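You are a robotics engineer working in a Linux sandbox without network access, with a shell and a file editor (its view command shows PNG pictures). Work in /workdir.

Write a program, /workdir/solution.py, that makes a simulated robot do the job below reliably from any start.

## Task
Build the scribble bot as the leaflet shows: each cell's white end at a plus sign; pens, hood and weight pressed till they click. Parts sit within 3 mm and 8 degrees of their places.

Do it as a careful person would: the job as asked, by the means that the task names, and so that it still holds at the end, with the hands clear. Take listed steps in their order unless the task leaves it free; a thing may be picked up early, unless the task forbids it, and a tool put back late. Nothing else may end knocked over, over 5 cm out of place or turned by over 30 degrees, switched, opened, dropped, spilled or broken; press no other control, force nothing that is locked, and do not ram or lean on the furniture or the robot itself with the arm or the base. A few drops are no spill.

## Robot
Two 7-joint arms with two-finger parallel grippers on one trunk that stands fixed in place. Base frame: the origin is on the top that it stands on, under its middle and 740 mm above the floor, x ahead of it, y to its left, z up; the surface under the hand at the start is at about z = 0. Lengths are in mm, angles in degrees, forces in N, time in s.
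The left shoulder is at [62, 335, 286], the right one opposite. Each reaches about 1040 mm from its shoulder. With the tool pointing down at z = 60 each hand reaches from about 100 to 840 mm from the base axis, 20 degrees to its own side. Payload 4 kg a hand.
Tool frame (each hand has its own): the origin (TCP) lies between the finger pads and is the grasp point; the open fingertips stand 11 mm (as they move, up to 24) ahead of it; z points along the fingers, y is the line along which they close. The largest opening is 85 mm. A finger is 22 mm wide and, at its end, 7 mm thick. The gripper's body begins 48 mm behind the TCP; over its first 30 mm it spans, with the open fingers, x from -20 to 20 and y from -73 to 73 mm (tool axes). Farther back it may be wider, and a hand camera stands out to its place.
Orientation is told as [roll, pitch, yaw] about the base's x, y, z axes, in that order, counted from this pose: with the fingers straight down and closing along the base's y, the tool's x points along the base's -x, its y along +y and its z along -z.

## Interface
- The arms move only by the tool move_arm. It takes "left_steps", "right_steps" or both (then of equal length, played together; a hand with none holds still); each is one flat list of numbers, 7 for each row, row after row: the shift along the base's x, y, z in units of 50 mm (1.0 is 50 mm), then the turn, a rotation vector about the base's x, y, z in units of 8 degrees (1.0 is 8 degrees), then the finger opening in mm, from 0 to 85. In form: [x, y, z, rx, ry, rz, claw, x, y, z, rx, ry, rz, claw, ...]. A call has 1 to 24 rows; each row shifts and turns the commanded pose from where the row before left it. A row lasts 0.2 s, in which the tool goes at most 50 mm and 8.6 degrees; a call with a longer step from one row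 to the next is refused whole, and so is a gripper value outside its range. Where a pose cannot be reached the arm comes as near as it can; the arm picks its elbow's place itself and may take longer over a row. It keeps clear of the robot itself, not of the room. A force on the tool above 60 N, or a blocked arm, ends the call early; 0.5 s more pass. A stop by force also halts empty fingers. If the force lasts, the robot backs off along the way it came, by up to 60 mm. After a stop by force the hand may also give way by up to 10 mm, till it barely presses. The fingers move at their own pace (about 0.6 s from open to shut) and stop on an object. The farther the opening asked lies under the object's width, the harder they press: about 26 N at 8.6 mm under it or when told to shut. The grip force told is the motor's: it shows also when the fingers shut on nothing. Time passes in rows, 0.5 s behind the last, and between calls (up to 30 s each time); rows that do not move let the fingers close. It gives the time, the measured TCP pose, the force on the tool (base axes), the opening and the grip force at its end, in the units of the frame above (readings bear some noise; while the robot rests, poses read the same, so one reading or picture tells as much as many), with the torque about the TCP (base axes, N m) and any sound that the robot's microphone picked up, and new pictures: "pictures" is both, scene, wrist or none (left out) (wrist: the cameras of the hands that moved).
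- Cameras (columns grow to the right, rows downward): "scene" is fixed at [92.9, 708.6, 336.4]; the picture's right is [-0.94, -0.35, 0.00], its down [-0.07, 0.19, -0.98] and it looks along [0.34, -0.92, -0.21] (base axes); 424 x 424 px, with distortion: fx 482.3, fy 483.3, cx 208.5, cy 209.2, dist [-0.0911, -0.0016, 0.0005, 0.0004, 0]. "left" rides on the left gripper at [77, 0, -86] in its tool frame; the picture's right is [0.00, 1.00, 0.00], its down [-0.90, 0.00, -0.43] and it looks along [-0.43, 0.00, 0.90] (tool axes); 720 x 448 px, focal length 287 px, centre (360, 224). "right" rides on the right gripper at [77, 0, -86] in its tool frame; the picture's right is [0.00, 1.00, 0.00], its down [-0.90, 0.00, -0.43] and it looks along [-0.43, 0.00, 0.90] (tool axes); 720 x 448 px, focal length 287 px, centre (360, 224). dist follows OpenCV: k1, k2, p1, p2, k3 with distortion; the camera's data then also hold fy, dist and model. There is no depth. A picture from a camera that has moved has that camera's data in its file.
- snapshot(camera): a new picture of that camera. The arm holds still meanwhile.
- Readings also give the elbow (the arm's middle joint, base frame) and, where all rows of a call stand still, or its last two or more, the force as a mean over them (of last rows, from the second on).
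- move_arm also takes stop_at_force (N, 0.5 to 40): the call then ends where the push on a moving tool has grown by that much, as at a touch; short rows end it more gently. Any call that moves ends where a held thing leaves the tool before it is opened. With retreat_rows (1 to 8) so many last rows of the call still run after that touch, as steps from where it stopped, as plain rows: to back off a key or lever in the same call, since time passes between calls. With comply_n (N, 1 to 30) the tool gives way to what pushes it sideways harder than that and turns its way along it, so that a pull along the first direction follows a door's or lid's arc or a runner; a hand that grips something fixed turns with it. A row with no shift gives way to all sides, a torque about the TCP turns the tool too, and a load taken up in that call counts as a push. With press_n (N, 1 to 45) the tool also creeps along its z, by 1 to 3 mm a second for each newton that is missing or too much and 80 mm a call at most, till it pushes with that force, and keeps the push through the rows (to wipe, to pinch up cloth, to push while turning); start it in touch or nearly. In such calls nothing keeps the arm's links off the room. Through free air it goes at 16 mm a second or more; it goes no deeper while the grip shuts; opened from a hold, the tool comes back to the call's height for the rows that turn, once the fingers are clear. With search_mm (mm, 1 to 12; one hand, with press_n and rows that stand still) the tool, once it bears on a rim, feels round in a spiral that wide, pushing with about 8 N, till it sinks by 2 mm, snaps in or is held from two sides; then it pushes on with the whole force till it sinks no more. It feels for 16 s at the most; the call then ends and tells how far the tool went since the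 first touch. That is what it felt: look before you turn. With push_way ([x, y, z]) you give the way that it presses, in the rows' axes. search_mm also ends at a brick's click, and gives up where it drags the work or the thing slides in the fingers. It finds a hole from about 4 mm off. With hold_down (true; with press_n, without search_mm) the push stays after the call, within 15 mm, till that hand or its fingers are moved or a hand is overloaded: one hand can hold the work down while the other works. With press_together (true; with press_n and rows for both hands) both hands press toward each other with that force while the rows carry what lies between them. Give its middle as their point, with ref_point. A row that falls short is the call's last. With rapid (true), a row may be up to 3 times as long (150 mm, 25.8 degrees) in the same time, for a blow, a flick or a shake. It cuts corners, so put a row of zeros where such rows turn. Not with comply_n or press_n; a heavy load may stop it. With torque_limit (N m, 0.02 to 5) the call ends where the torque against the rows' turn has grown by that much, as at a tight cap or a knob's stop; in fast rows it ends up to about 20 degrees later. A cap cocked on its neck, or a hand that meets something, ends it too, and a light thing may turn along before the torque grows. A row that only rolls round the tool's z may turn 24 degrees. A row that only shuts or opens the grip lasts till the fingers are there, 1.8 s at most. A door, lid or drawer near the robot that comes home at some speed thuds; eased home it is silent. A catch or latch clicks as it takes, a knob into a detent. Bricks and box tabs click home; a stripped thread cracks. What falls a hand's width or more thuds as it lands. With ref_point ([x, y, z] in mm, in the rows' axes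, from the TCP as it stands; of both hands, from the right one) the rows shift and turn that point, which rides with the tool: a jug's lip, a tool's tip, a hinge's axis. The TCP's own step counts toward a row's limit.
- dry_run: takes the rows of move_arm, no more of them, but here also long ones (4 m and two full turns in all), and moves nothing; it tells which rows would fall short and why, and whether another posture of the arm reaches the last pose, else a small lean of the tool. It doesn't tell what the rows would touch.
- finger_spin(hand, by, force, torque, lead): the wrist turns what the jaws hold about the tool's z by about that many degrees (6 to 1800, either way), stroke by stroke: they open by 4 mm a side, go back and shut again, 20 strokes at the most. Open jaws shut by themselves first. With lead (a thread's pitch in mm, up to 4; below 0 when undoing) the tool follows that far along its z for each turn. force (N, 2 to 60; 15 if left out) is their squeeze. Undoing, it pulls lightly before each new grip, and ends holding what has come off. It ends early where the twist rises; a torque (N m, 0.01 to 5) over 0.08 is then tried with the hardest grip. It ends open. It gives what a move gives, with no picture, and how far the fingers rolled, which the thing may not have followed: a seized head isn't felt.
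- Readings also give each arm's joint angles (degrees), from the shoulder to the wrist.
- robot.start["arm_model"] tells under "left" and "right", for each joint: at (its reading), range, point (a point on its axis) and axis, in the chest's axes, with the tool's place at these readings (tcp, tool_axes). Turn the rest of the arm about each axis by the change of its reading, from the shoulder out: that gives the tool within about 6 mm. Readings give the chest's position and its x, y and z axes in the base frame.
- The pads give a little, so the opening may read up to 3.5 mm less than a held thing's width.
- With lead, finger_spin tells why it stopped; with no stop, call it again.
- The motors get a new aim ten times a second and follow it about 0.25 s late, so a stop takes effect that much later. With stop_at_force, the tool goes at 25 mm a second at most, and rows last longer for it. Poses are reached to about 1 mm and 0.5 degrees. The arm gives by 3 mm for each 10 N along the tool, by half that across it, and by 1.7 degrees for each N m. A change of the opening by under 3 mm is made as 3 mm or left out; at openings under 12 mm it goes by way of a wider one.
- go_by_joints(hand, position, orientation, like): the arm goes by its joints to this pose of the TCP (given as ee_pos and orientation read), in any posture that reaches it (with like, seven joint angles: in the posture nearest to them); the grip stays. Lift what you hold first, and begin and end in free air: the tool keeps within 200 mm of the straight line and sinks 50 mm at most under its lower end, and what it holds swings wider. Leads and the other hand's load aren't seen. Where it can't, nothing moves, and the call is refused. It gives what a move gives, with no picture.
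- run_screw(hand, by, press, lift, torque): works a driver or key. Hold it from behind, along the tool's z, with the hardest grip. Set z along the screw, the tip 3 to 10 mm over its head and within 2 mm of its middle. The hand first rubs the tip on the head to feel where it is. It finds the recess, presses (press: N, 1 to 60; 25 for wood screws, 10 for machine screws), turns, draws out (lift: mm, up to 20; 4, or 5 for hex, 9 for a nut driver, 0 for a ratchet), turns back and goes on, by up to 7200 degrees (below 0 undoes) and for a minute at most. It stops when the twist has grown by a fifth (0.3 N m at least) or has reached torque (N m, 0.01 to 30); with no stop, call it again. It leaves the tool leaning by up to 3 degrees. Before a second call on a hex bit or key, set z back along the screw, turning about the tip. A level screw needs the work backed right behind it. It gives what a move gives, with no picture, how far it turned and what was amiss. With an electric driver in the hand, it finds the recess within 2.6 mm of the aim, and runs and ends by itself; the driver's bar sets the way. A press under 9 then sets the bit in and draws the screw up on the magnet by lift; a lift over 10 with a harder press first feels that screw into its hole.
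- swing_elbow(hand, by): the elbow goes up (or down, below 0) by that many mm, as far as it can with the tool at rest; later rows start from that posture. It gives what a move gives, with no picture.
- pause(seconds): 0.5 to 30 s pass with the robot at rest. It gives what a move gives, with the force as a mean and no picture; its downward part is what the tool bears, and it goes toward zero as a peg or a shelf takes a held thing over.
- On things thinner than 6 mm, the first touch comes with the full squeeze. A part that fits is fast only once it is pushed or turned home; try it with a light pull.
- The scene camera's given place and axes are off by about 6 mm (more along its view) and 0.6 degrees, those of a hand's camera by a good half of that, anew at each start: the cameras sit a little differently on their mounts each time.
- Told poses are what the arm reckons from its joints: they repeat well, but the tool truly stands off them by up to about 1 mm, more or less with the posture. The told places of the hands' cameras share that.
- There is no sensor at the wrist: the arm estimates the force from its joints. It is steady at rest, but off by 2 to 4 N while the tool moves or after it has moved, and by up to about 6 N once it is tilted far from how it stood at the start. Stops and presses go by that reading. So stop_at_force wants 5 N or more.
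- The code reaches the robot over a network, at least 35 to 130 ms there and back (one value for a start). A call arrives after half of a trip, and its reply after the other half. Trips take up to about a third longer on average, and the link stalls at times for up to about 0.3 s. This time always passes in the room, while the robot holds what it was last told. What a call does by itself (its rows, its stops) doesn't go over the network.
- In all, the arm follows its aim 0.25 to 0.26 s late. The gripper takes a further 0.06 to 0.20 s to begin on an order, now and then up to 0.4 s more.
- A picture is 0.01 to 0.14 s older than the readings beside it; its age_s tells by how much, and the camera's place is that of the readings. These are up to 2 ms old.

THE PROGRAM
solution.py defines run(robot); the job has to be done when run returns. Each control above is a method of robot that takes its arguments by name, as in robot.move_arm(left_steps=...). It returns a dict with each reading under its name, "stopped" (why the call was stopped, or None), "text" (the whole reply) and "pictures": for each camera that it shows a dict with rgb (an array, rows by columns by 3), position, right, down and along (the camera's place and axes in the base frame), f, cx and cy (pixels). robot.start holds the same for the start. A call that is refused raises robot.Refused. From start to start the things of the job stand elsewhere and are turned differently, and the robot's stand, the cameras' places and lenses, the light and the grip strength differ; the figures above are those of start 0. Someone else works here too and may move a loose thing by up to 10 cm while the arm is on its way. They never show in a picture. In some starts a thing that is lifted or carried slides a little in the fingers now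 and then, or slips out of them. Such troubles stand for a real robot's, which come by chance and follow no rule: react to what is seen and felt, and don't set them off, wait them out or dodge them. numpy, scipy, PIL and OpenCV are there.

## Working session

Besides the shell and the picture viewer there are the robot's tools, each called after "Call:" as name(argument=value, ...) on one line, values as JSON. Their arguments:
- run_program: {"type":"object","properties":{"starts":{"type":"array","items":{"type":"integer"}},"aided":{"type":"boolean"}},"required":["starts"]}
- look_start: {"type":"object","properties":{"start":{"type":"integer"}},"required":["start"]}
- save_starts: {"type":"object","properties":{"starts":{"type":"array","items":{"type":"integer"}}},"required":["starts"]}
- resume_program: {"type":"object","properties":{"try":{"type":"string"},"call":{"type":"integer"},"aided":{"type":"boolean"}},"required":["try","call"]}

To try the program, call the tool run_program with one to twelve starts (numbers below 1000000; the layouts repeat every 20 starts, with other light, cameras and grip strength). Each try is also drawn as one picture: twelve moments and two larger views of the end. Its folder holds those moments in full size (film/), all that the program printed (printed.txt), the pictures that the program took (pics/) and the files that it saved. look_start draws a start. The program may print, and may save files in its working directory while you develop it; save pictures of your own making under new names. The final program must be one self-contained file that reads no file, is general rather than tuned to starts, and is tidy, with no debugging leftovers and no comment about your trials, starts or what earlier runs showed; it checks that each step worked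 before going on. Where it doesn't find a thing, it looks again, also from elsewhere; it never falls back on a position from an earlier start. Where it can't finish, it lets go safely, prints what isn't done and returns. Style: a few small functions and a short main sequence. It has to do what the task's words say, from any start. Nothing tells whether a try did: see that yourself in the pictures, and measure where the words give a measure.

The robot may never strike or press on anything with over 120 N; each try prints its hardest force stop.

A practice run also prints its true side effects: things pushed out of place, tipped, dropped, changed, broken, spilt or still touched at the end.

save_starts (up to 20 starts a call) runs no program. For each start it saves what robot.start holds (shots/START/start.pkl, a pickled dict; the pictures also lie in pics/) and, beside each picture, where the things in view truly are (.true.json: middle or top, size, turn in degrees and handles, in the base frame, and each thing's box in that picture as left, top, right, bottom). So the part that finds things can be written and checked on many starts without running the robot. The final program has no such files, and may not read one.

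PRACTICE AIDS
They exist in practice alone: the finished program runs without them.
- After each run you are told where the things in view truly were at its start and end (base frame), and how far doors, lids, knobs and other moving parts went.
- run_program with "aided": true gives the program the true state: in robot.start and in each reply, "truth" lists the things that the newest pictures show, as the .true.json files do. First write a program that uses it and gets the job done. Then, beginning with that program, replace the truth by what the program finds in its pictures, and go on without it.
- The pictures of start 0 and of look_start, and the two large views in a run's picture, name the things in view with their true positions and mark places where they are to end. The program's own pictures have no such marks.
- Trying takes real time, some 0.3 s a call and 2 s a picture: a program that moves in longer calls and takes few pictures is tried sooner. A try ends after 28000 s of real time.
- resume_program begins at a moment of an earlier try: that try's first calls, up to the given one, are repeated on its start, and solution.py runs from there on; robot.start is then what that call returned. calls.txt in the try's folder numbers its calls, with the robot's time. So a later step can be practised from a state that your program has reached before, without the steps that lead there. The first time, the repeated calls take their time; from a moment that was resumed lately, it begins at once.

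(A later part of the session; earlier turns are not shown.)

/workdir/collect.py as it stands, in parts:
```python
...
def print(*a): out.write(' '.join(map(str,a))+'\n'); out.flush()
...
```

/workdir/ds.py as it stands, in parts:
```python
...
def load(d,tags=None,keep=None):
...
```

```bash
cd /workdir && ls && wc -l src/*.py && cat src/h_steps.py
```

```text
build.sh
cal0.pkl
cases.pkl
collect.py
crops.py
dev0.py
ds.py
ed.py
geo.py
held.pkl
inh.py
lg.sh
mo.py
mont.py
o1.txt
o2.txt
out.txt
ov.py
pics
pr.sh
probe.py
res7.pkl
runs
shots
solution.py
src
src_ctx3
src_ctx4
src_ctx6a
src_old_hand.py
start0
t1.py
t10.py
t11.py
t12.py
t13.py
t14.py
t15.py
t16.py
t17.py
t18.py
t19.py
t2.py
t20.py
t21.py
t22.py
t23.py
t24.py
t25.py
t26.py
t27.py
t28.py
t29.py
t3.py
t30.py
t31.py
t32.py
t33.py
t34.py
t35.py
t36.py
t37.py
t38.py
t38b.py
t39.py
t4.py
t40.py
t41.py
t42.py
t43.py
t5.py
t6.py
t7.py
t8.py
t9.py
tab.py
v
   93 src/a_head.py
  175 src/b_shapes.py
   86 src/c_view.py
  151 src/d_fit.py
  159 src/e_hand.py
  226 src/f_bench.py
  127 src/g_plan.py
  220 src/h_steps.py
  126 src/z_debug.py
 1363 total
# ---------------------------------------------------------------- the steps

def pick(bench, grip):
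    """Takes a part, after a last look at it. Tells whether the fingers have it."""
    hand, part = grip.hand, grip.part
    tool = part.pose @ grip.held.inverse()
    hand.move(opening=grip.hold.width + grip.play)
    if not (bench.bring(hand, tool) and hand.move(tool.moved(UP * 50))):
        return False
    views = [hand.look()]
    pose = fit(part.shape, search(part.shape, [part.pose], views, grid(5, 1))[0], views, (2, 2, 0.01, 0.01, 0.01, 3))
    if match(part.shape, pose, views)[0] > CONFIRMED:
        part.pose, tool = pose, pose @ grip.held.inverse()
    elif not part.missed(tool):  # at first it may have been moved; if it is found there again, it is only hidden
        return False
    if not (hand.move(tool.moved(UP * 35)) and hand.feel(tool, 8)):
        return False
    hand.move(opening=0)
    grip.held = hand.pose.inverse() @ part.pose
    return grip.firm()


def shove(bench, part, attempt):
    """Pushes a part out of a corner in which it cannot be gripped, unless it is caught in its seat."""
    part.misses.clear()
    for hand, first, last in islice(shoves(bench, part, attempt), 0 if bench.at_seat(part) else 1):
        if bench.bring(hand, first) and hand.move(first.moved(UP * 50), 0) and hand.feel(first, 8) and hand.feel(last, 10):
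            part.pose = part.pose.moved(last.p - first.p)
        hand.rise()


def carry(bench, grip, tool):
    """Takes a held part to above a tool pose, slowly and low, so that a slip does little harm."""
    hand, relief = grip.hand, bench.relief(grip.part)
    body = np.vstack([gripper(grip.hold.width), grip.held(skin(grip.part.shape))])
    for laps in (0, 1, -1):
        way = between(hand.aim.at_height(0), tool.at_height(0), 20, laps)
        height = 25 - min(relief.gaps(pose(body))[-1] for pose in way)
        if height < TRAVEL_HEIGHT and hand.follows([pose.at_height(height) for pose in way]):
            return hand.move(hand.aim.at_height(height), step=25) and hand.move(tool.at_height(height), step=20, laps=laps)
    return hand.travel(tool)


def measure_held(grip, view):
    """Measures how a part sits in the fingers. The farther it seems to have slid or swung, the plainer that must show."""
    shape, point = grip.part.shape, np.array(grip.hold.point)
    shifts, swings = grid(12, 1)[:, [0, 2, 1]], np.arange(-92, 93, 4)
    doubts = np.add.outer(np.minimum(0.004 * abs(swings), 0.16),
                          np.linalg.norm(shifts @ view.tool.R.T * [0.016, 0.016, 0.008], axis=1))
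    views = [copy(view)]
    views[0].tool = level(0, 0)
    held = grip.held.moved([0, -grip.held(point)[1], 0])
    pivot = Pose(held(point), np.eye(3))
    swung = [pivot.moved(0, (0, by, 0)) @ pivot.inverse() @ held for by in swings]
    best = np.unravel_index(np.argmax([match(shape, pose, views, shifts) for pose in swung] - doubts), doubts.shape)
    slid = fit(shape, swung[best[0]].moved(shifts[best[1]]), views, (1.5, 0.3, 1, 0.5, 3, 3))
    held = fit(shape, held, views, (1.5, 0.3, 0.5, 0.5, 2, 3))
    grip.held = slid if match(shape, slid, views)[0] - doubts[best] > match(shape, held, views)[0] + 0.05 else held


def measure_deck(bench, views):
    """Measures the deck again, as it has some play on its stand. Tells whether it is still there."""
    for view in views:
        view.screens += bench.screens()
    deck = fit(bench.assembly(), bench.deck, views, (1.5, 1.5, 0.01, 0.01, 0.01, 1), (4, 2, 1.5))
    if match(bench.assembly(), deck, views)[0] < GLIMPSED:
        return False
    bench.deck = deck
    for part in bench.parts:
        if part.seated:
            part.pose = deck @ part.seat
    return True


def line_up(bench, grip, goal, clearance):
    """Brings a held part over its goal and measures both. Gives the tool pose that puts it there, or None."""
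    hand, relative, planned = grip.hand, bench.deck.inverse() @ goal.pose, grip.tool(goal.pose)
    for height in (clearance + 35, clearance + 12):
        if not (hand.move(grip.tool(bench.deck @ relative).moved(UP * height), step=25) and grip.firm()):
            return None
        view = hand.look()
        measure_held(grip, view)
        view.screens.append((grip.part.shape, grip.pose()))
        if angle(grip.tool(goal.pose).axis, planned.axis) > 15 or goal.is_seat and not measure_deck(bench, [view]):
            return None
    return grip.tool(bench.deck @ relative)


def insert(bench, grip, goal):
    """Lowers a held part into its seat, feeling for it if it meets the rim. Tells whether it went in."""
    hand, entry = grip.hand, grip.part.entry
    slack = max(4, entry / 5)
    tool = line_up(bench, grip, goal, entry)
    if not (tool and hand.move(tool.moved(UP * (entry + 4))) and grip.firm()):
        return False
    hand.feel(tool.moved(-4 * UP))
    hand.press(8)
    if slack < hand.pose.p[2] - tool.p[2] < entry + 6 and grip.firm():
        hand.press(10, search_mm=4)
    return bench.clicked() or hand.pose.p[2] - tool.p[2] < slack and grip.firm()


def set_down(bench, grip, goal):
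    """Lowers a held part onto the board. Tells whether it got there."""
    tool = line_up(bench, grip, goal, 0)
    if tool:
        grip.hand.feel(tool.moved(-UP))
    return bool(tool)


def let_go(grip, play):
    grip.hand.move(opening=grip.hold.width + play)
    grip.hand.rise()


def deliver(bench, grip, goal):
    """Puts a held part into its seat, or else down on the board, and notes where it should now be."""
    hand, part, placed = grip.hand, grip.part, False
    try:
        for attempt in range(1, 6):
            if goal and carry(bench, grip, grip.tool(goal.pose)):
                placed = insert(bench, grip, goal) if goal.is_seat else set_down(bench, grip, goal)
            if placed or not grip.firm():
                break
            _, goal = plan(bench, part, attempt, grip, to_seat=attempt < 4)
    finally:
        if not placed and grip.firm():
            hand.feel(hand.aim.at_height(0))
        part.pose = grip.pose() if placed else grip.pose().at_height(30)
        let_go(grip, NARROW if placed and goal.is_seat else WIDE)


def shown_in_seat(bench, part, views):
    seat = bench.deck @ part.seat
    for view in views:
        view.screens = bench.screens(part)
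    pose = fit(part.shape, seat, views, (2, 2, 2, 4, 4, 6), (4, 2, 1.5))
    error = angle(pose.axis, seat.axis) if part.round else np.linalg.norm(turn_between(pose.R, seat.R))
    return match(part.shape, pose, views)[0] > CONFIRMED and np.linalg.norm(pose.p - seat.p) < 3 and error < (7 if part.round else 5)


def in_seat(bench, part):
    """Tells whether a part is to be seen in its seat, from one pair of sides or another."""
    return any(shown_in_seat(bench, part, bench.look_at(bench.deck(part.seat.p), around(2, start), (190,)))
               for start in (30, 120))


def click_home(bench, part):
    """Presses on a part in its seat with the fingertips. Tells whether it clicked."""
    drum = part.shape.drums[0]
    place = part.pose([drum.x, drum.y, drum.high + fingertips(part.straddle)])
    tools = [pointing_down(place, yaw) for yaw in range(0, 360, 30)]
    options = [(bench.effort(hand, place) + angle(tool.R[:, 0], hand.pose.R[:, 0]) / 30, hand, tool)
               for hand, tool in product(bench.hands, tools) if hand.reaches(tool)]
    for _, hand, tool in sorted(options, key=itemgetter(0))[:3]:
        if not bench.clicked() and bench.bring(hand, tool) and hand.move(tool.moved(UP * 40), part.straddle):
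            hand.feel(tool.moved(-3 * UP))
            for force in (22, 28, 35):
                if not bench.clicked():
                    hand.press(force)
            hand.rise()
    return bench.clicked()


def install(bench, part):
    """Fetches a part and seats it; one that lies badly is first turned on the board."""
    bench.sounds.clear()
    for attempt in range(12):
        locate(bench, part, attempt)
        grip, goal = plan(bench, part, attempt)
        if not grip:
            shove(bench, part, attempt)
        elif pick(bench, grip):
            deliver(bench, grip, goal)
        else:
            part.misses.append(part.pose @ grip.held.inverse())
            let_go(grip, grip.play)
        if bench.clicked() or bench.at_seat(part) and in_seat(bench, part):
            part.pose, part.seated = bench.deck @ part.seat, True
            part.clicked = part.straddle is not None and click_home(bench, part)
            return
    raise Trouble(f'the {part.name} could not be seated')


def inspect(bench):
    """Looks the finished bot over, and puts back a cell that has come out."""
    views = bench.look_at(bench.deck.p + UP * 80, around(3), (200,))
    measure_deck(bench, views)
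    for part in bench.parts:
        if part.shape is not MOTOR:
            part.seated = shown_in_seat(bench, part, views) or in_seat(bench, part)
            if not part.seated and part.shape is CELL:
                install(bench, part)


def prepare(bench, start):
    """Finds the deck, calibrates the cameras on it and takes stock of the table."""
    find_deck(bench, start)
    views = [view for hand in bench.hands for view in calibrate(bench, hand)]
    bench.board = bench.deck
    bench.parts = kit(plus_ends(bench, views))
    views = survey(bench)
    find_furniture(bench, views)
    for part in bench.parts:
        update(bench, part, views, FOUND)


def run(robot):
    bench = Bench(robot)
    try:
        prepare(bench, robot.start)
        for part in bench.parts:
            install(bench, part)
        inspect(bench)
    except (Trouble, robot.Refused) as trouble:
        print(f'Stopped: {trouble}.')
    for hand in bench.hands:
        hand.rise(380)
    undone = [part.name for part in bench.parts if not part.done()]
    print('Not done: ' + ', '.join(undone) if undone else 'The scribble bot is built.')
```

```bash
cd /workdir && cat t43.py && cat build.sh && cat src/z_debug.py
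```

```text
from ov import *
OUT=[]
for d in sorted(glob.glob('runs/02[2345]_*')+glob.glob('runs/01[89]_*')):
    try: V,H,T=load(d,keep=lambda l:'part' in l)
    except Exception as e: continue
    P={p.name:p for p in kit((1,-1))}
    for v in V:
        l=v.l; p=P[l['part']]; shape=p.shape; point=np.array(l['hold'][0]); held=Pose(*l['prior']); t=true_at(v,p.name,(v.tool@held).p)
        if not t: continue
        e=lambda h:(v.tool@h).p+((v.tool@h).axis*4.4 if p.name=='motor' else 0)-t['centre']
        shifts, swings = grid(17, 1)[:, [0, 2, 1]], np.arange(-92, 93, 4)
        slide=np.linalg.norm(shifts @ v.tool.R.T * [2, 2, 1], axis=1)
        views=[copy(v)]; views[0].tool=level(0,0)
        held = held.moved([0, -held(point)[1], 0]); pivot = Pose(held(point), np.eye(3))
        swung = [pivot.moved(0, (0, by, 0)) @ pivot.inverse() @ held for by in swings]
        M=np.array([match(shape, pose, views, shifts) for pose in swung]); C={}
        for a in (0,.002,.004):
          for cap in (.08,.16,1):
            for b in (.002,.004,.008):
                k=np.unravel_index(np.argmax(M-np.add.outer(np.minimum(a*abs(swings),cap),b*slide)),M.shape); C.setdefault(k,[]).append((a,cap,b))
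        c=[]
        for k,ps in C.items():
            f=fit(shape, swung[k[0]].moved(shifts[k[1]]), views, (1.5, 0.3, 1, 0.5, 3, 3)); c.append((ps,abs(swings[k[0]]),slide[k[1]],match(shape,f,views)[0],e(f)))
        h=fit(shape, held, views, (1.5, 0.3, 0.5, 0.5, 2, 3))
        OUT.append((d[5:],l['t'],p.name,match(shape,h,views)[0],e(h),c))
pickle.dump(OUT,open('held.pkl','wb')); print(len(OUT))
#!/bin/bash
# build.sh [final]
cd /workdir; if [ "$1" = final ]; then cat src/[a-y]_*.py > solution.py; else cat src/[a-z]_*.py > solution.py; fi
python3 -c "import ast;ast.parse(open('solution.py').read())" && wc -l solution.py


# ================= DEBUG (not in final)
import pickle, time, traceback, re
np.set_printoptions(precision=1, suppress=True, linewidth=200)
_D = dict(out=None, log=[], tag='start', depth=0, bench=None, robot=None, truth={}, t=0, ev=[])
def _f(x):
    if isinstance(x, Pose): return f'<{x.p} ax{np.round(x.axis*100).astype(int)} hx{heading(x.R[:,0]):.0f}>'
    if isinstance(x, Part): return x.name
    if isinstance(x, Hand): return x.side
    if isinstance(x, Grip): return f'G({x.hand.side} {x.part.name} w{x.hold.width} held{_f(x.held)})'
    if isinstance(x, Goal): return f'Goal({"seat" if x.is_seat else "board"} {x.cost:.0f} {_f(x.pose)})'
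    if isinstance(x, View): return f'v{getattr(x,"no","?")}'
    if isinstance(x, (Bench, Relief, Shape, dict)): return ''
    if isinstance(x, (list, tuple)): return '[' + ' '.join(map(_f, x[:8])) + ']'
    if isinstance(x, (float, np.floating)): return f'{x:.2f}'
    return str(x)
def _log(*a):
    _D['out'].write(f"{_D['t']:6.1f} " + ' ' * _D['depth'] + ' '.join(map(_f, a)) + '\n'); _D['out'].flush()
def _tr(part, near=None):
    key = {'green pen': 'green felt', 'blue pen': 'blue felt', 'red pen': 'red felt', 'motor': 'shaker'}.get(part.name, part.name)
    T = [t for t in _D['truth'] if key in t['name']]
    if not T or near is None: return ''
    t = min(T, key=lambda t: np.linalg.norm(t['centre'] - near.p))
    c = near.p + (near.axis * 4.4 if key == 'shaker' else 0)
    return f"TRUTH{t['centre']} yaw{t.get('yaw')} tilt{t.get('tilt')} err{c - t['centre']}"
def _wrap(name, after=None, quiet=False):
    f = globals()[name]
    def g(*a, **k):
        old = _D['tag']; _D['tag'] = name; t0 = time.process_time()
        if not quiet: _log(name, *a)
        _D['depth'] += 1
        try: r = f(*a, **k)
        finally: _D['depth'] -= 1; _D['tag'] = old
        _log(name, '->', r, after(r, *a) if after else '', f'({time.process_time()-t0:.1f}s)')
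        if r is False and name not in ('update', 'measure_deck'): _D['ev'].append(f"{name}:{[_f(x.part if isinstance(x,Grip) else x) for x in a if isinstance(x,(Part,Grip))][0]}@{_D['t']:.0f}")
        return r
    globals()[name] = g
for _n in ('find_deck', 'plus_ends', 'survey', 'locate', 'pick', 'insert', 'set_down', 'deliver', 'install', 'line_up', 'carry', 'click_home', 'inspect', 'in_seat', 'shove'): _wrap(_n)
_wrap('calibrate', lambda r, b, h: f'{_f(b.deck)} lens {np.round(h.lens,2).tolist()} tone {np.round(h.board_tone.astype(float),2).tolist()}')
_wrap('find_furniture', lambda r, b, v: f'{_f(b.board)} {_f(b.leaflet)}', True)
_wrap('update', lambda r, b, p, v, least: f'{p.name} {_f(p.pose)} {_tr(p, p.pose)}')
_wrap('recognise', None, True)
_fit = fit
def fit(shape, prior, views, *a, **k):
    r = _fit(shape, prior, views, *a, **k)
    if _D['tag'] == 'pick': _log('lastlook', r, 'd', r.p - prior.p, match(shape, r, views)[0])
    return r
_wrap('plan', None, True)
_mh = measure_held
def measure_held(g, v):
    prior = g.held; _mh(g, v); _D['log'][v.rec].update(part=g.part.name, prior=tuple(prior), held=tuple(g.held), hold=tuple(g.hold))
_wrap('measure_held', lambda r, g, v: f'{_f(g.held)} m{match(g.part.shape, g.pose(), [v])[0]:.2f} {_tr(g.part, g.pose())}', True)
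_wrap('measure_deck', lambda r, b, v: f'{_f(b.deck)} yaw{heading(b.deck.R[:,0]):.1f} m{match(b.assembly(), b.deck, v)[0]:.2f}', True)
def _seat(r, b, p, v):
    seat = b.deck @ p.seat; pose = fit(p.shape, seat, v, (2, 2, 2, 4, 4, 6), (4, 2, 1.5))
    return f'{p.name} d{pose.p - seat.p} rot{turn_between(seat.R, pose.R)} m{match(p.shape, pose, v)[0]:.2f} {_tr(p, pose)}'
_wrap('shown_in_seat', _seat, True)
_look = Hand.look
def _look2(s):
    v = _look(s); v.no = len(_D['log']); file = f"v{v.no:03d}.png"; pic = _D['pic']
    cv2.imwrite(file, pic['rgb'][..., ::-1])
    v.rec = len(_D['log']); _D['log'].append(dict(pic={k: x for k, x in pic.items() if k != 'rgb'}, side=s.side, pose=tuple(s.pose), width=s.width, mount=tuple(s.mount), truth=_D['truth'], tag=_D['tag'], file=file, hand=s, t=_D['t']))
    _log('look', v, s.side, s.pose); return v
Hand.look = _look2
class _Robot:
    def __init__(s, r): s.r = r; s.start = r.start; s.Refused = r.Refused; s.n = 0
    def __getattr__(s, name):
        def call(**k):
            s.n += 1
            try: d = getattr(s.r, name)(**k)
            except s.r.Refused as e: _log('REFUSED', name, str(e)[:200]); _D['ev'].append('refused'); raise
            _D['t'] = d.get('t', _D['t'])
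            if name == 'snapshot': _D['pic'] = d['pictures'][k['camera']]; _D['truth'] = d.get('truth') or []
            side = k.get('hand') or ('left' if 'left_steps' in k else 'right')
            extra = ' | '.join(l for l in d['text'].split('\n') if l and not l.startswith(('left_', 'right_', 'chest', 't:', 'pictures', 'stops so far', 'left joints', 'right joints')))
            extra = re.sub(r'stopped in row \d+ \(\w+ hand\): the force on the tool changed by as much[^|]*', 'TOUCH', extra)
            if name in ('move_arm', 'go_by_joints'):
                opt = {a: b for a, b in k.items() if a in ('press_n', 'search_mm', 'stop_at_force')}
                _log(f'#{s.n}', name[0], side[0], np.array(d[side + '_ee_pos']), 'F', np.array(d[side + '_wrist_force']), 'w', d[side + '_grip_width'], str(opt or ''), extra[:260])
                if side == 'right' and 'bench' in _D and _D['bench']: _D['wall'] = min(_D.get('wall', 999), d['right_elbow'][1] - _D['bench'].board.p[1] + 636)
                if (m := re.search('heard: (?!snap)\\w+|limit|blocked|leant|left the|reach|above 60', extra)): _D['ev'].append(f"{_D['t']:.0f}:{m[0]}")
            elif name == 'swing_elbow': _D['ev'].append(f"sw{side[0]}"); _log('swing', d[side + '_elbow'])
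            elif name == 'dry_run' and 'fall short' in d['text']: _log(f'#{s.n} dry', extra[:200])
            return d
        return call
_run = run
def run(robot):
    _D.update(bench=None, out=open('out.txt', 'w'), log=[], depth=0, t=0, ev=[], truth=[], drops={}); _D.pop('rng', 0); t0 = time.process_time()
    try: _run(_Robot(robot))
    except Exception: print(traceback.format_exc()[-900:])
    for l in _D['log']: h = l.pop('hand'); l['lens'] = h.lens; l['tone'] = h.board_tone
    pickle.dump(_D['log'], open('log.pkl', 'wb'))
    print(f"t={_D['t']:.0f} cpu={time.process_time()-t0:.0f} views={len(_D['log'])} wall={_D.pop('wall', 0):.0f}", ' '.join(e for e in _D['ev'] if not e.startswith(('deliver','carry')))[:400])
DROPS = 0
_move = Hand.move
def _move2(s, pose=None, opening=None, step=45, laps=0, **k):
    if DROPS and _D['tag'] == 'carry' and step == 20:
        part = _D['part']; n = _D.setdefault('drops', {}); rng = _D.setdefault('rng', np.random.default_rng(int(s.robot.start['left_ee_pos'][0] * 10 + s.robot.start['pictures']['left']['rgb'].sum() % 1000)))
        if n.get(id(part), 0) < DROPS:
            n[id(part)] = n.get(id(part), 0) + 1
            way = between(s.aim, pose, step, laps); way = way[:min(20, int(rng.uniform(0, len(way)))) + 4][:24]
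            rows = np.reshape(s.steps(way)[s.side + '_steps'], (-1, 7)); rows[-3:, 6] = min(85, _D['w'] + 8)
            s.call('move_arm', **{s.side + '_steps': rows.ravel().tolist()}); s.aim = s.pose
            _log('DROP', part, s.pose); _D['ev'].append('D' + part.name[0]); _move(s, opening=0); return False
    return _move(s, pose, opening, step, laps, **k)
Hand.move = _move2
_carry = carry
def carry(b, g, t):
    _D['bench'] = b; _D['part'] = g.part; _D['w'] = g.hold.width; n = _D.setdefault('drops', {})
    if TIGHT and g.part.name in TIGHT and not n.get(id(g.part)):
        n[id(g.part)] = 1; rng = np.random.default_rng(int(b.deck.p[0] * 1000) + len(n)); rel = b.relief(g.part); best = None
        body = np.vstack([gripper(g.hold.width + 6), g.held(skin(g.part.shape))]); cand = []
        for k in range(1500):
            q = pointing_down(b.board([rng.uniform(-100, 100), rng.uniform(-100, 290), 0]), rng.uniform(0, 360), rng.choice([0, 40, -40]) if 'pen' in g.part.name else 0)
            q = q.at_height(3 - rel.gaps(q(body))[1]); P = q @ g.held
            if q.p[2] < 170 and g.hand.reaches(q):
                lie = P.at_height(12 + lowest(g.part.shape, P.R))
                if 'pen' in g.part.name: lie = Pose(P.p * [1, 1, 0] + UP * 20, turn(UP * heading(P.axis)) @ turn([0, 90, 0]))
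                if abs(rel.heights(lie(skin(g.part.shape))) - 12).max() < 1 and ('pen' not in g.part.name or P.axis[2] < .9) and not any(grips(b, g.part, lie, rel)): cand.append((q.p[2], k, q))
            if len(cand) > 5: break
        if cand and _carry(b, g, (q := min(cand)[2])) and g.hand.move(q, step=20):
            g.hand.move(opening=g.hold.width + 6); _log('DROP', g.part, g.hand.pose); _D['ev'].append('D' + g.part.name[0]); g.hand.rise(); g.hand.move(opening=0); return False
    return _carry(b, g, t)
TIGHT = ('cell', 'motor', 'hood', 'green pen', 'red pen', 'weight')
```

```bash
cd /workdir && cat > t44.py <<'E'
import pickle, numpy as np
O=pickle.load(open('held.pkl','rb'))
res=[]
for a in (0,.002,.004):
  for cap in (.08,.16,1):
    for b in (.002,.004,.008):
      for margin in (0,.03,.05,.08):
        E=[]
        for run,t,part,m0,e0,C in O:
            c=[x for x in C if (a,cap,b) in x[0]][0]
            d=min(a*c[1],cap)+b*c[2]
            e=c[4] if c[3]-d>m0+margin else e0
            E.append((np.linalg.norm(e[:2]),np.linalg.norm(e)))
        E=np.array(E); res.append(((E[:,0]>2.5).sum(),(E[:,0]>4).sum(),(E[:,1]>4).sum(),round(E[:,1].mean(),3),a,cap,b,margin))
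res.sort(key=lambda r:r[3])
for r in res[:14]: print(r)
print([r for r in res if r[4:]==(.004,.16,.008,.05)])
E=np.array([np.linalg.norm(o[4]) for o in O]); print('prior only',(E>4).sum(),E.mean())
E=np.array([min([np.linalg.norm(o[4])]+[np.linalg.norm(c[4]) for c in o[5]]) for o in O]); print('oracle',(E>4).sum(),E.mean())
E
python3 t44.py
```

```text
(np.int64(44), np.int64(5), np.int64(29), np.float64(1.462), 0.004, 0.08, 0.004, 0.08)
(np.int64(48), np.int64(7), np.int64(32), np.float64(1.491), 0.002, 0.08, 0.004, 0.08)
(np.int64(47), np.int64(8), np.int64(35), np.float64(1.498), 0.004, 0.08, 0.004, 0.05)
(np.int64(42), np.int64(6), np.int64(27), np.float64(1.509), 0.004, 0.08, 0.008, 0.08)
(np.int64(44), np.int64(6), np.int64(28), np.float64(1.518), 0.002, 0.08, 0.008, 0.08)
(np.int64(48), np.int64(8), np.int64(32), np.float64(1.528), 0.002, 0.16, 0.004, 0.08)
(np.int64(48), np.int64(8), np.int64(32), np.float64(1.528), 0.002, 1, 0.004, 0.08)
(np.int64(50), np.int64(10), np.int64(32), np.float64(1.537), 0, 0.08, 0.008, 0.08)
(np.int64(50), np.int64(10), np.int64(32), np.float64(1.537), 0, 0.16, 0.008, 0.08)
(np.int64(50), np.int64(10), np.int64(32), np.float64(1.537), 0, 1, 0.008, 0.08)
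(np.int64(49), np.int64(12), np.int64(36), np.float64(1.542), 0.004, 0.08, 0.002, 0.08)
(np.int64(42), np.int64(6), np.int64(27), np.float64(1.543), 0.004, 0.16, 0.008, 0.08)
(np.int64(42), np.int64(6), np.int64(28), np.float64(1.547), 0.004, 1, 0.008, 0.08)
(np.int64(44), np.int64(6), np.int64(28), np.float64(1.551), 0.002, 0.16, 0.008, 0.08)
[(np.int64(43), np.int64(6), np.int64(31), np.float64(1.563), 0.004, 0.16, 0.008, 0.05)]
prior only 27 1.5490008738649867
oracle 8 1.2233435792821825
```

```bash
cd /workdir && cat src/a_head.py src/b_shapes.py src/c_view.py
```

```text
"""Builds the scribble bot: cells, motor, hood, pens and weight, in the leaflet's order.

Parts are found by colour and measured by fitting their shapes to the hand cameras' pictures.
Lengths are in mm, angles in degrees, forces in N; poses are in the robot's base frame.
"""
import re
from collections import namedtuple
from copy import copy
from functools import lru_cache
from itertools import islice, product
from operator import itemgetter

import cv2
import numpy as np
from scipy.optimize import least_squares
from scipy.spatial.transform import Rotation

UP = np.array([0., 0., 1.])


class Trouble(Exception):
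    """A step did not work."""


# ---------------------------------------------------------------- geometry

def unit(v):
    return v / (np.linalg.norm(v, axis=-1, keepdims=True) + 1e-9)


def turn(vector):
    """Rotation matrix of a rotation vector in degrees."""
    return cv2.Rodrigues(np.radians(np.asarray(vector, float)))[0]


def heading(v):
    return np.degrees(np.arctan2(v[1], v[0]))


def turn_between(a, b):
    """The rotation vector in degrees that takes axes a to axes b."""
    return Rotation.from_matrix(b @ a.T).as_rotvec(degrees=True)


def angle(a, b):
    return np.degrees(np.arccos(np.clip(unit(a) @ unit(b), -1, 1)))


def twist(a, b, axis):
    """The turn about an axis that takes direction a nearest to direction b."""
    return np.degrees(np.arctan2(np.cross(a, b) @ axis, a @ b - (a @ axis) * (b @ axis)))


def swing(a, b):
    """The shortest rotation that takes direction a to direction b."""
    return turn(unit(np.cross(a, b) + [1e-7, 0, 0]) * angle(a, b))


class Pose(namedtuple('Pose', 'p R')):
    """A frame: its origin and its axes as columns."""

    def __call__(self, points):
        return np.asarray(points, float) @ self.R.T + self.p

    def __matmul__(self, other):
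        return Pose(self(other.p), self.R @ other.R)

    def inverse(self):
        return Pose(-self.p @ self.R, self.R.T)

    def moved(self, shift, rotation=(0, 0, 0)):
        return Pose(self.p + shift, turn(rotation) @ self.R)

    def spun(self, degrees):
        return Pose(self.p, self.R @ turn(UP * degrees))

    def at_height(self, z):
        return Pose(np.r_[self.p[:2], z], self.R)

    @property
    def axis(self):
        return self.R[:, 2]


def level(x, y, z=0, yaw=0):
    return Pose(np.array([x, y, z], float), turn(UP * yaw))


def pointing_down(position, yaw, lean=0):
    """A tool pose with the fingers down, leant about the line along which they close."""
    return Pose(np.asarray(position, float), turn(UP * yaw) @ turn([0, 180 + lean, 0]))


# ---------------------------------------------------------------- shapes

Drum = namedtuple('Drum', 'radius low high colour x y', defaults=(None, 0, 0))  # along z; a rim if it has no height
Shape = namedtuple('Shape', 'drums corners', defaults=((),))


def circle(radius, spacing):
    """Unit vectors round the z axis, about so far apart on that radius."""
    angles = np.linspace(0, 2 * np.pi, int(2 * np.pi * radius / spacing) + 4, endpoint=False)
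    return np.c_[np.cos(angles), np.sin(angles), 0 * angles]


def disc(x, y, radius, z, spacing=3):
    return circle(radius, spacing) * radius + [x, y, z]


def slab(x, y, half_x, half_y, z):
    return np.array([(x + a * half_x, y + b * half_y, z) for a, b in ((-1, -1), (1, -1), (1, 1), (-1, 1))], float)


def lines(corners, spacing):
    """Points along the sides of a polygon."""
    return np.vstack([np.linspace(a, b, int(np.linalg.norm(b - a) / spacing) + 1, endpoint=False)
                      for a, b in zip(corners, np.roll(corners, -1, 0))])


def cloud(low, high):
    """Points throughout a box."""
    return np.array(list(product(*(np.linspace(a, b, (b - a) // 12 + 2) for a, b in zip(low, high)))))


def middle(drum):
    return np.array([drum.x, drum.y, (drum.low + drum.high) / 2])


def hull(drum):
    return np.vstack([disc(drum.x, drum.y, drum.radius, z) for z in np.linspace(drum.low, drum.high, 4)])


def skin(shape):
    return np.vstack([hull(drum) for drum in shape.drums])


def lowest(shape, R):
    """How far a shape reaches under its origin when it is turned by R."""
    return -(skin(shape) @ R[2]).min()


def hidden(shape, points, eye):
    """Which points a shape's drums hide from an eye, all in the shape's frame."""
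    ray, result = eye - points + 1e-6, np.zeros(len(points), bool)
    for drum in shape.drums:
        if drum.high > drum.low:
            ends = np.sort((np.array([[drum.low + 0.2], [drum.high - 0.2]]) - points[:, 2]) / ray[:, 2], axis=0)
            offset = points[:, :2] - [drum.x, drum.y]
            nearest = -(offset * ray[:, :2]).sum(1) / (ray[:, :2] ** 2).sum(1)
            along = np.clip(nearest, np.maximum(ends[0], 0), ends[1])
            result |= (ends[1] > 0) & (np.hypot(*(offset + along[:, None] * ray[:, :2]).T) < drum.radius - 0.1)
    return result


def outline(shape, eye, spacing=2):
    """Points on the edges of a shape that an eye in its frame sees, and the edges' directions."""
    if not shape.drums:
        points = lines(shape.corners, 15)
        directions = np.roll(points, -1, 0) - points
        return points + directions / 2, unit(directions)
    pieces = []
    for drum in shape.drums:
        ring, foot = circle(drum.radius, spacing), np.array([drum.x, drum.y, 0])
        pieces += [(foot + ring * drum.radius + UP * z, np.cross(UP, ring)) for z in {drum.low, drum.high}]
        toward = (eye - foot) * [1, 1, 0]
        spread = np.degrees(np.arccos(min(1, drum.radius / np.linalg.norm(toward))))
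        heights = np.arange(drum.low + spacing / 2, drum.high, spacing)[:, None] * UP
        pieces += [(foot + turn(UP * side) @ unit(toward) * drum.radius + heights, 0 * heights + UP)
                   for side in (-spread, spread)]
    points, directions = map(np.vstack, zip(*pieces))
    seen = ~hidden(shape, points, eye)
    return points[seen], directions[seen]


def fingertips(opening):
    """How far the fingertips stand ahead of the TCP."""
    return np.sqrt(57.5 ** 2 - (37 - (85.4 - opening) / 2) ** 2) - 33


@lru_cache
def gripper(opening):
    """Points on the fingers, the gripper's body, its camera and the wrist, in the tool frame."""
    tip, half, knuckle = fingertips(opening), opening / 2, 62 + 0.13 * opening
    fingers = [(0, 11, half + 7), (6, 11, half + 13), (26, 13.5, half + 13), (38, 13.5, half + 13), (45, 14, half + 30),
               (60, 20, half + 34), (77, 20, (half + 38 + knuckle) / 2), (95, 20, knuckle), (110, 20, knuckle)]
    slabs = [slab(0, side * (half + outer) / 2, wide, (outer - half) / 2, tip - back)
             for back, wide, outer in fingers for side in (-1, 1)]
    boxes = [cloud((-20, -40, -80), (20, 40, -48)), cloud((45, -22, -110), (95, 22, -75)),
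             cloud((95, -22, -110), (105, 22, -100)), cloud((-60, -25, -110), (-20, 25, -85))]
    wrist = [disc(0, 0, 46, z, 12) for z in (*range(-80, -200, -15), *range(-200, -330, -40))]
    return np.vstack([lines(corners, 6) for corners in slabs] + boxes + wrist)


# ---------------------------------------------------------------- the kit

CELL = Shape([Drum(7, -24.7, 11, 'teal'), Drum(7, 11, 24.7, 'white')])
MOTOR = Shape([Drum(13.8, -18.7, 18.7, 'steel'), Drum(5, 18.7, 20.7), Drum(1.1, 20.7, 33.2), Drum(4, -24.3, -18.7)])
HOOD = Shape([Drum(20.3, -16.5, 16.5, 'black'), Drum(18.3, -16.5, -16.5),
              *[Drum(5.5, 16.5, 16.5)] * 3])  # the hole counts thrice, as it tells the ends apart
WEIGHT = Shape([Drum(6.7, -6, 6, 'orange', -9), Drum(7.4, -6, 6, 'brass', 9), Drum(4, -6, 2, 'orange', -0.5),
                Drum(1.5, -6, -6, x=-9)])
PENS = {colour: Shape([Drum(6.6, 15.7, 44.7, colour), Drum(8, 12, 15.7), Drum(6, -33, 12), Drum(1, -45, -33)])
        for colour in ('green', 'blue', 'red')}

# The deck and the board share their origin, which lies on the table; x points away from the robot.
SOCKETS = {'green': (0, -62), 'blue': (48, 48.5), 'red': (-48, 48.5)}
CUP, BAYS, BAY_Y = (0, -22), (16, -16), 32.2
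DECK = Shape([Drum(radius, 73.5, 73.5, None, *place) for place in SOCKETS.values() for radius in (5.9, 9.5)]
             + [Drum(radius, 83.5, 83.5, None, *CUP) for radius in (13.9, 17.3)])
BOARD = Shape([], slab(0, 0, 150, 320, 12))
LEAFLET = Shape([], np.array([(0, -210, 2), (148, -210, 265), (148, 210, 265), (0, 210, 2)], float))
GROUNDS = (0, 12, 62.5)  # the tops of the table, the board and the deck's plate

# What the hand has to keep clear of, as the tops of convex blocks.
DECK_BLOCKS = ([np.vstack([disc(*place, 14, 62.5) for place in SOCKETS.values()]), disc(*CUP, 20.5, 83.5)]
               + [disc(*place, 9.5, 73.5) for place in SOCKETS.values()]
               + [slab(x, BAY_Y + y, 11, 7, 74) for x in BAYS for y in (-22.5, 22.5)])
BOARD_BLOCKS = ([BOARD.corners, slab(55, 210, 16, 76, 54), disc(55, -160, 20, 25)]
                + [slab(x, y, 2.5, 12, 15) for x in (-62.5, -47.5) for y in (160, 255)]
                + [disc(290, y, 108, 78) for y in (-410, 410)]  # the shirts
                + [slab(0, -650, 600, 110, 1000), slab(490, 0, 100, 900, 1000)])  # the walls, with room for an elbow
LEAFLET_BLOCKS = [slab(100 + x / 2, 0, 100 - x / 2, 210, 1.8 * x + 3) for x in range(148)]
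ROBOT_BLOCKS = [disc(0, 0, 70, 500), disc(60, 330, 50, 330), disc(60, -330, 50, 330)]

# A hold: the point between the pads, the width there, how far the fingertips pass that point,
# and the line along which they close (None: any line across the part's axis).
Hold = namedtuple('Hold', 'point width depth line', defaults=(None,))


class Part:
    """A part of the kit, and what is known of it."""

    def __init__(self, name, shape, holds, tilts, rests, seat, entry, lean=25, straddle=None):
        self.name, self.shape, self.holds = name, shape, holds
        self.tilts = tilts  # how it may be found: turns about its x
        self.rests = rests  # those in which it may be set down
        self.seat, self.entry = seat, entry  # its place on the deck, and how far it sinks to get there
        self.lean = lean  # how far the tool may lean as it seats it
        self.straddle = straddle  # if it has to click: the opening of the fingers that press on it
        self.round = all(drum.x == 0 for drum in shape.drums)
        self.pose, self.seated, self.clicked = None, False, False
        self.misses = []  # tool poses in which the fingers failed to take it

    def missed(self, tool):
        return sum(np.linalg.norm(np.r_[(tool.p - miss.p) * 2, turn_between(miss.R, tool.R)]) < 40 for miss in self.misses)

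    def done(self):
        return self.seated and (self.clicked or self.straddle is None)


def kit(plus_ends):
    """The parts in the leaflet's order. plus_ends tells for each bay which way along y its plus sign lies."""
    cell_holds = [Hold((0, 0, 0), 14, 4.5), Hold((0, 0, 0), 49.5, 4.5, (0, 0, 1)), *(Hold((0, 0, z), 14, 4.5) for z in (-18, 18))]
    motor_holds = [Hold((0, 0, 10), 27.6, 8), Hold((0, 0, -2.8), 41, -6.5, (0, 0, 1))]
    hood_holds = [Hold((0, 0, 4), 40.6, 10), Hold((0, 0, 0), 33, -6, (0, 0, 1))]
    weight_holds = [Hold((-9, 0, 0), 13.5, 4.5, (0, 1, 0)),
                    *(Hold((0.3, 0, 0), 31.5, 4.5, (1, y, 0)) for y in (0, 0.35, -0.35)), Hold((0, 0, 0), 12, 4.5, (0, 0, 1))]
    pen_holds = [Hold((0, 0, 32), 13.5, 11), Hold((0, 0, -3), 12, 4.5), Hold((0, 0, -22), 12, 4.5)]
    return [
        *(Part('cell', CELL, cell_holds, (0, 90, 180), (90,), level(x, BAY_Y, 69).moved(0, (-90 * end, 0, 0)), 14, lean=9)
          for x, end in zip(BAYS, plus_ends)),
        Part('motor', MOTOR, motor_holds, (0, 25, 90), (0, 90), level(*CUP, 86.8), 21),
        Part('hood', HOOD, hood_holds, (0, 25, 90, 155, 180), (0, 90, 180), level(*CUP, 92.5), 44, straddle=16),
        *(Part(colour + ' pen', PENS[colour], pen_holds, (0, 90), (90,), level(*place, 59), 60, lean=50, straddle=0)
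          for colour, place in SOCKETS.items()),
        Part('weight', WEIGHT, weight_holds, (0, 90, 180, 270), (0, 90, 180, 270), level(CUP[0], CUP[1] - 9, 118, -90), 8, straddle=0)]


# ---------------------------------------------------------------- pictures

# Ranges of log(red / green), log(blue / green) and log brightness, counted from the board's blue.
COLOURS = {
    'board': ((-0.08, 0.08), (-0.08, 0.06), (-1, 1)), 'yellow': ((0.3, 0.6), (-1.7, -0.85), (-1, 2)),
    'teal': ((-0.8, -0.17), (-0.3, -0.15), (-1, 2)), 'white': ((0.2, 0.31), (-0.32, -0.2), (0.3, 2)),
    'steel': ((0.17, 0.27), (-0.27, -0.16), (-0.1, 2)), 'black': ((0.19, 0.3), (-0.26, -0.15), (-3, -0.3)),
    'orange': ((0.66, 1.2), (-1.3, -0.55), (-1, 2)), 'brass': ((0.28, 0.46), (-0.8, -0.55), (-1, 2)),
    'green': ((-0.7, -0.22), (-1, -0.52), (-1, 2)), 'blue': ((-0.45, 0.08), (0.2, 0.6), (-1, 2)),
    'red': ((0.8, 1.7), (-0.45, -0.12), (-1, 2))}


def sample(image, pixels):
    """An image's values at pixel positions of any shape; zero outside it."""
    flat = np.asarray(pixels, np.float32).reshape(-1, 2)
    padded = np.resize(flat, (len(flat) // 500 + 1, 500, 2))
    values = cv2.remap(image, padded, None, cv2.INTER_LINEAR).reshape(-1, *image.shape[2:])
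    return values[:len(flat)].reshape(np.shape(pixels)[:-1] + image.shape[2:])


def blurred(image, sigma):
    return cv2.GaussianBlur(image.astype(np.float32), (0, 0), sigma)


class View:
    """A picture of a hand's camera, with the hand's pose and the things that may stand in the way."""

    def __init__(self, hand, picture):
        self.hand, self.tool, self.width, self.screens = hand, hand.pose, min(hand.width, 85), []
        self.focal, self.centre = picture['f'], np.array([picture['cx'], picture['cy']])
        self.rgb = blurred(picture['rgb'], 0.6)
        red, green, blue = np.log(self.rgb + 4).transpose(2, 0, 1)
        self.tones = np.dstack([red - green, blue - green, (red + green + blue) / 3])
        dx, dy = (cv2.Sobel(np.log(self.rgb + 15), -1, *order, scale=1 / 8) for order in ((1, 0), (0, 1)))
        energy = (dx ** 2 + dy ** 2).sum(2, keepdims=True)
        self.faint = np.sqrt(0.03 ** 2 + 4 * np.median(energy))  # the contrast of a barely visible edge
        doubled = np.dstack([(dx ** 2 - dy ** 2).sum(2), 2 * (dx * dy).sum(2)])  # cosine and sine of twice its angle
        self.grain = blurred(doubled / (energy + self.faint ** 2), 0.8)

    def camera(self):
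        lens = self.hand.lens
        return self.tool @ self.hand.mount @ Pose(lens[:3], turn(lens[3:6]))

    def project(self, points):
        seen = self.camera().inverse()(points)
        return seen[..., :2] / np.maximum(seen[..., 2:], 1) * self.focal * (1 + self.hand.lens[6] / 100) + self.centre

    def shows(self, points):
        """Which points are in the picture and not behind the fingers or other things."""
        eye, local = self.hand.mount.p, self.tool.inverse()(points)
        share = np.minimum(1, (fingertips(self.width) - eye[2]) / np.maximum(local[:, 2] - eye[2], 1e-3))
        passing = eye + share[:, None] * (local - eye)
        shown = (passing[:, 0] > 13) | ((abs(passing[:, 1]) < self.width / 2 + 2) & (passing[:, 0] > -45))
        for shape, pose in self.screens:
            shown &= ~hidden(shape, pose.inverse()(points), pose.inverse()(self.camera().p))
        return shown & (abs(self.project(points) - self.centre) < self.centre - 4).all(1)

    def likeness(self, colour, pixels):
        """How much some pixels have a colour, 0 to 1."""
        tones = sample(self.tones, pixels) - self.hand.board_tone
        excess = (tones - np.clip(tones, *np.transpose(COLOURS[colour]))) / [0.05, 0.05, 0.25]
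        return np.exp(-(excess ** 2).sum(-1))

    def trace(self, shape, pose):
        """The visible edges of a shape: points in its frame, their pixels and the normals there."""
        points, directions = outline(shape, pose.inverse()(self.camera().p))
        shown = self.shows(pose(points))
        pixels, ahead = self.project(pose([points[shown], (points + 0.1 * directions)[shown]]))
        return points[shown], pixels, unit(ahead - pixels)[:, ::-1] * [1, -1]

    def edges(self, shape, pose, reach):
        """Where the picture has an edge near each point of a shape's outline, and how distinct it is."""
        points, pixels, normals = self.trace(shape, pose)
        offsets = np.arange(-reach - 0.75, reach + 0.8, 0.25)
        across = pixels[:, None] + offsets[:, None] * normals[:, None]
        profile = np.mean([sample(self.rgb, across + k * normals[:, None, ::-1] * [1, -1]) for k in (-1, 0, 1)], 0)
        slope = np.linalg.norm(profile[:, 4:] - profile[:, :-4], axis=2)
        before, here, after = slope[:, :-2], slope[:, 1:-1], slope[:, 2:]
        contrast = here / (profile[:, 3:-3].mean(2) + 15)
        clarity = contrast ** 2 / (contrast ** 2 + self.faint ** 2) * (here >= np.maximum(before, after))
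        best = np.arange(len(points)), np.argmax(clarity * contrast ** 0.3 * np.exp(-(offsets[3:-3] / reach) ** 2), 1)
        between = ((before - after) / (before - 2 * here + after - 1e-6))[best] / 8
        found = pixels + (offsets[3:-3][best[1]] + np.clip(between, -0.2, 0.2))[:, None] * normals
        return self, points, found, normals, clarity[best]
```

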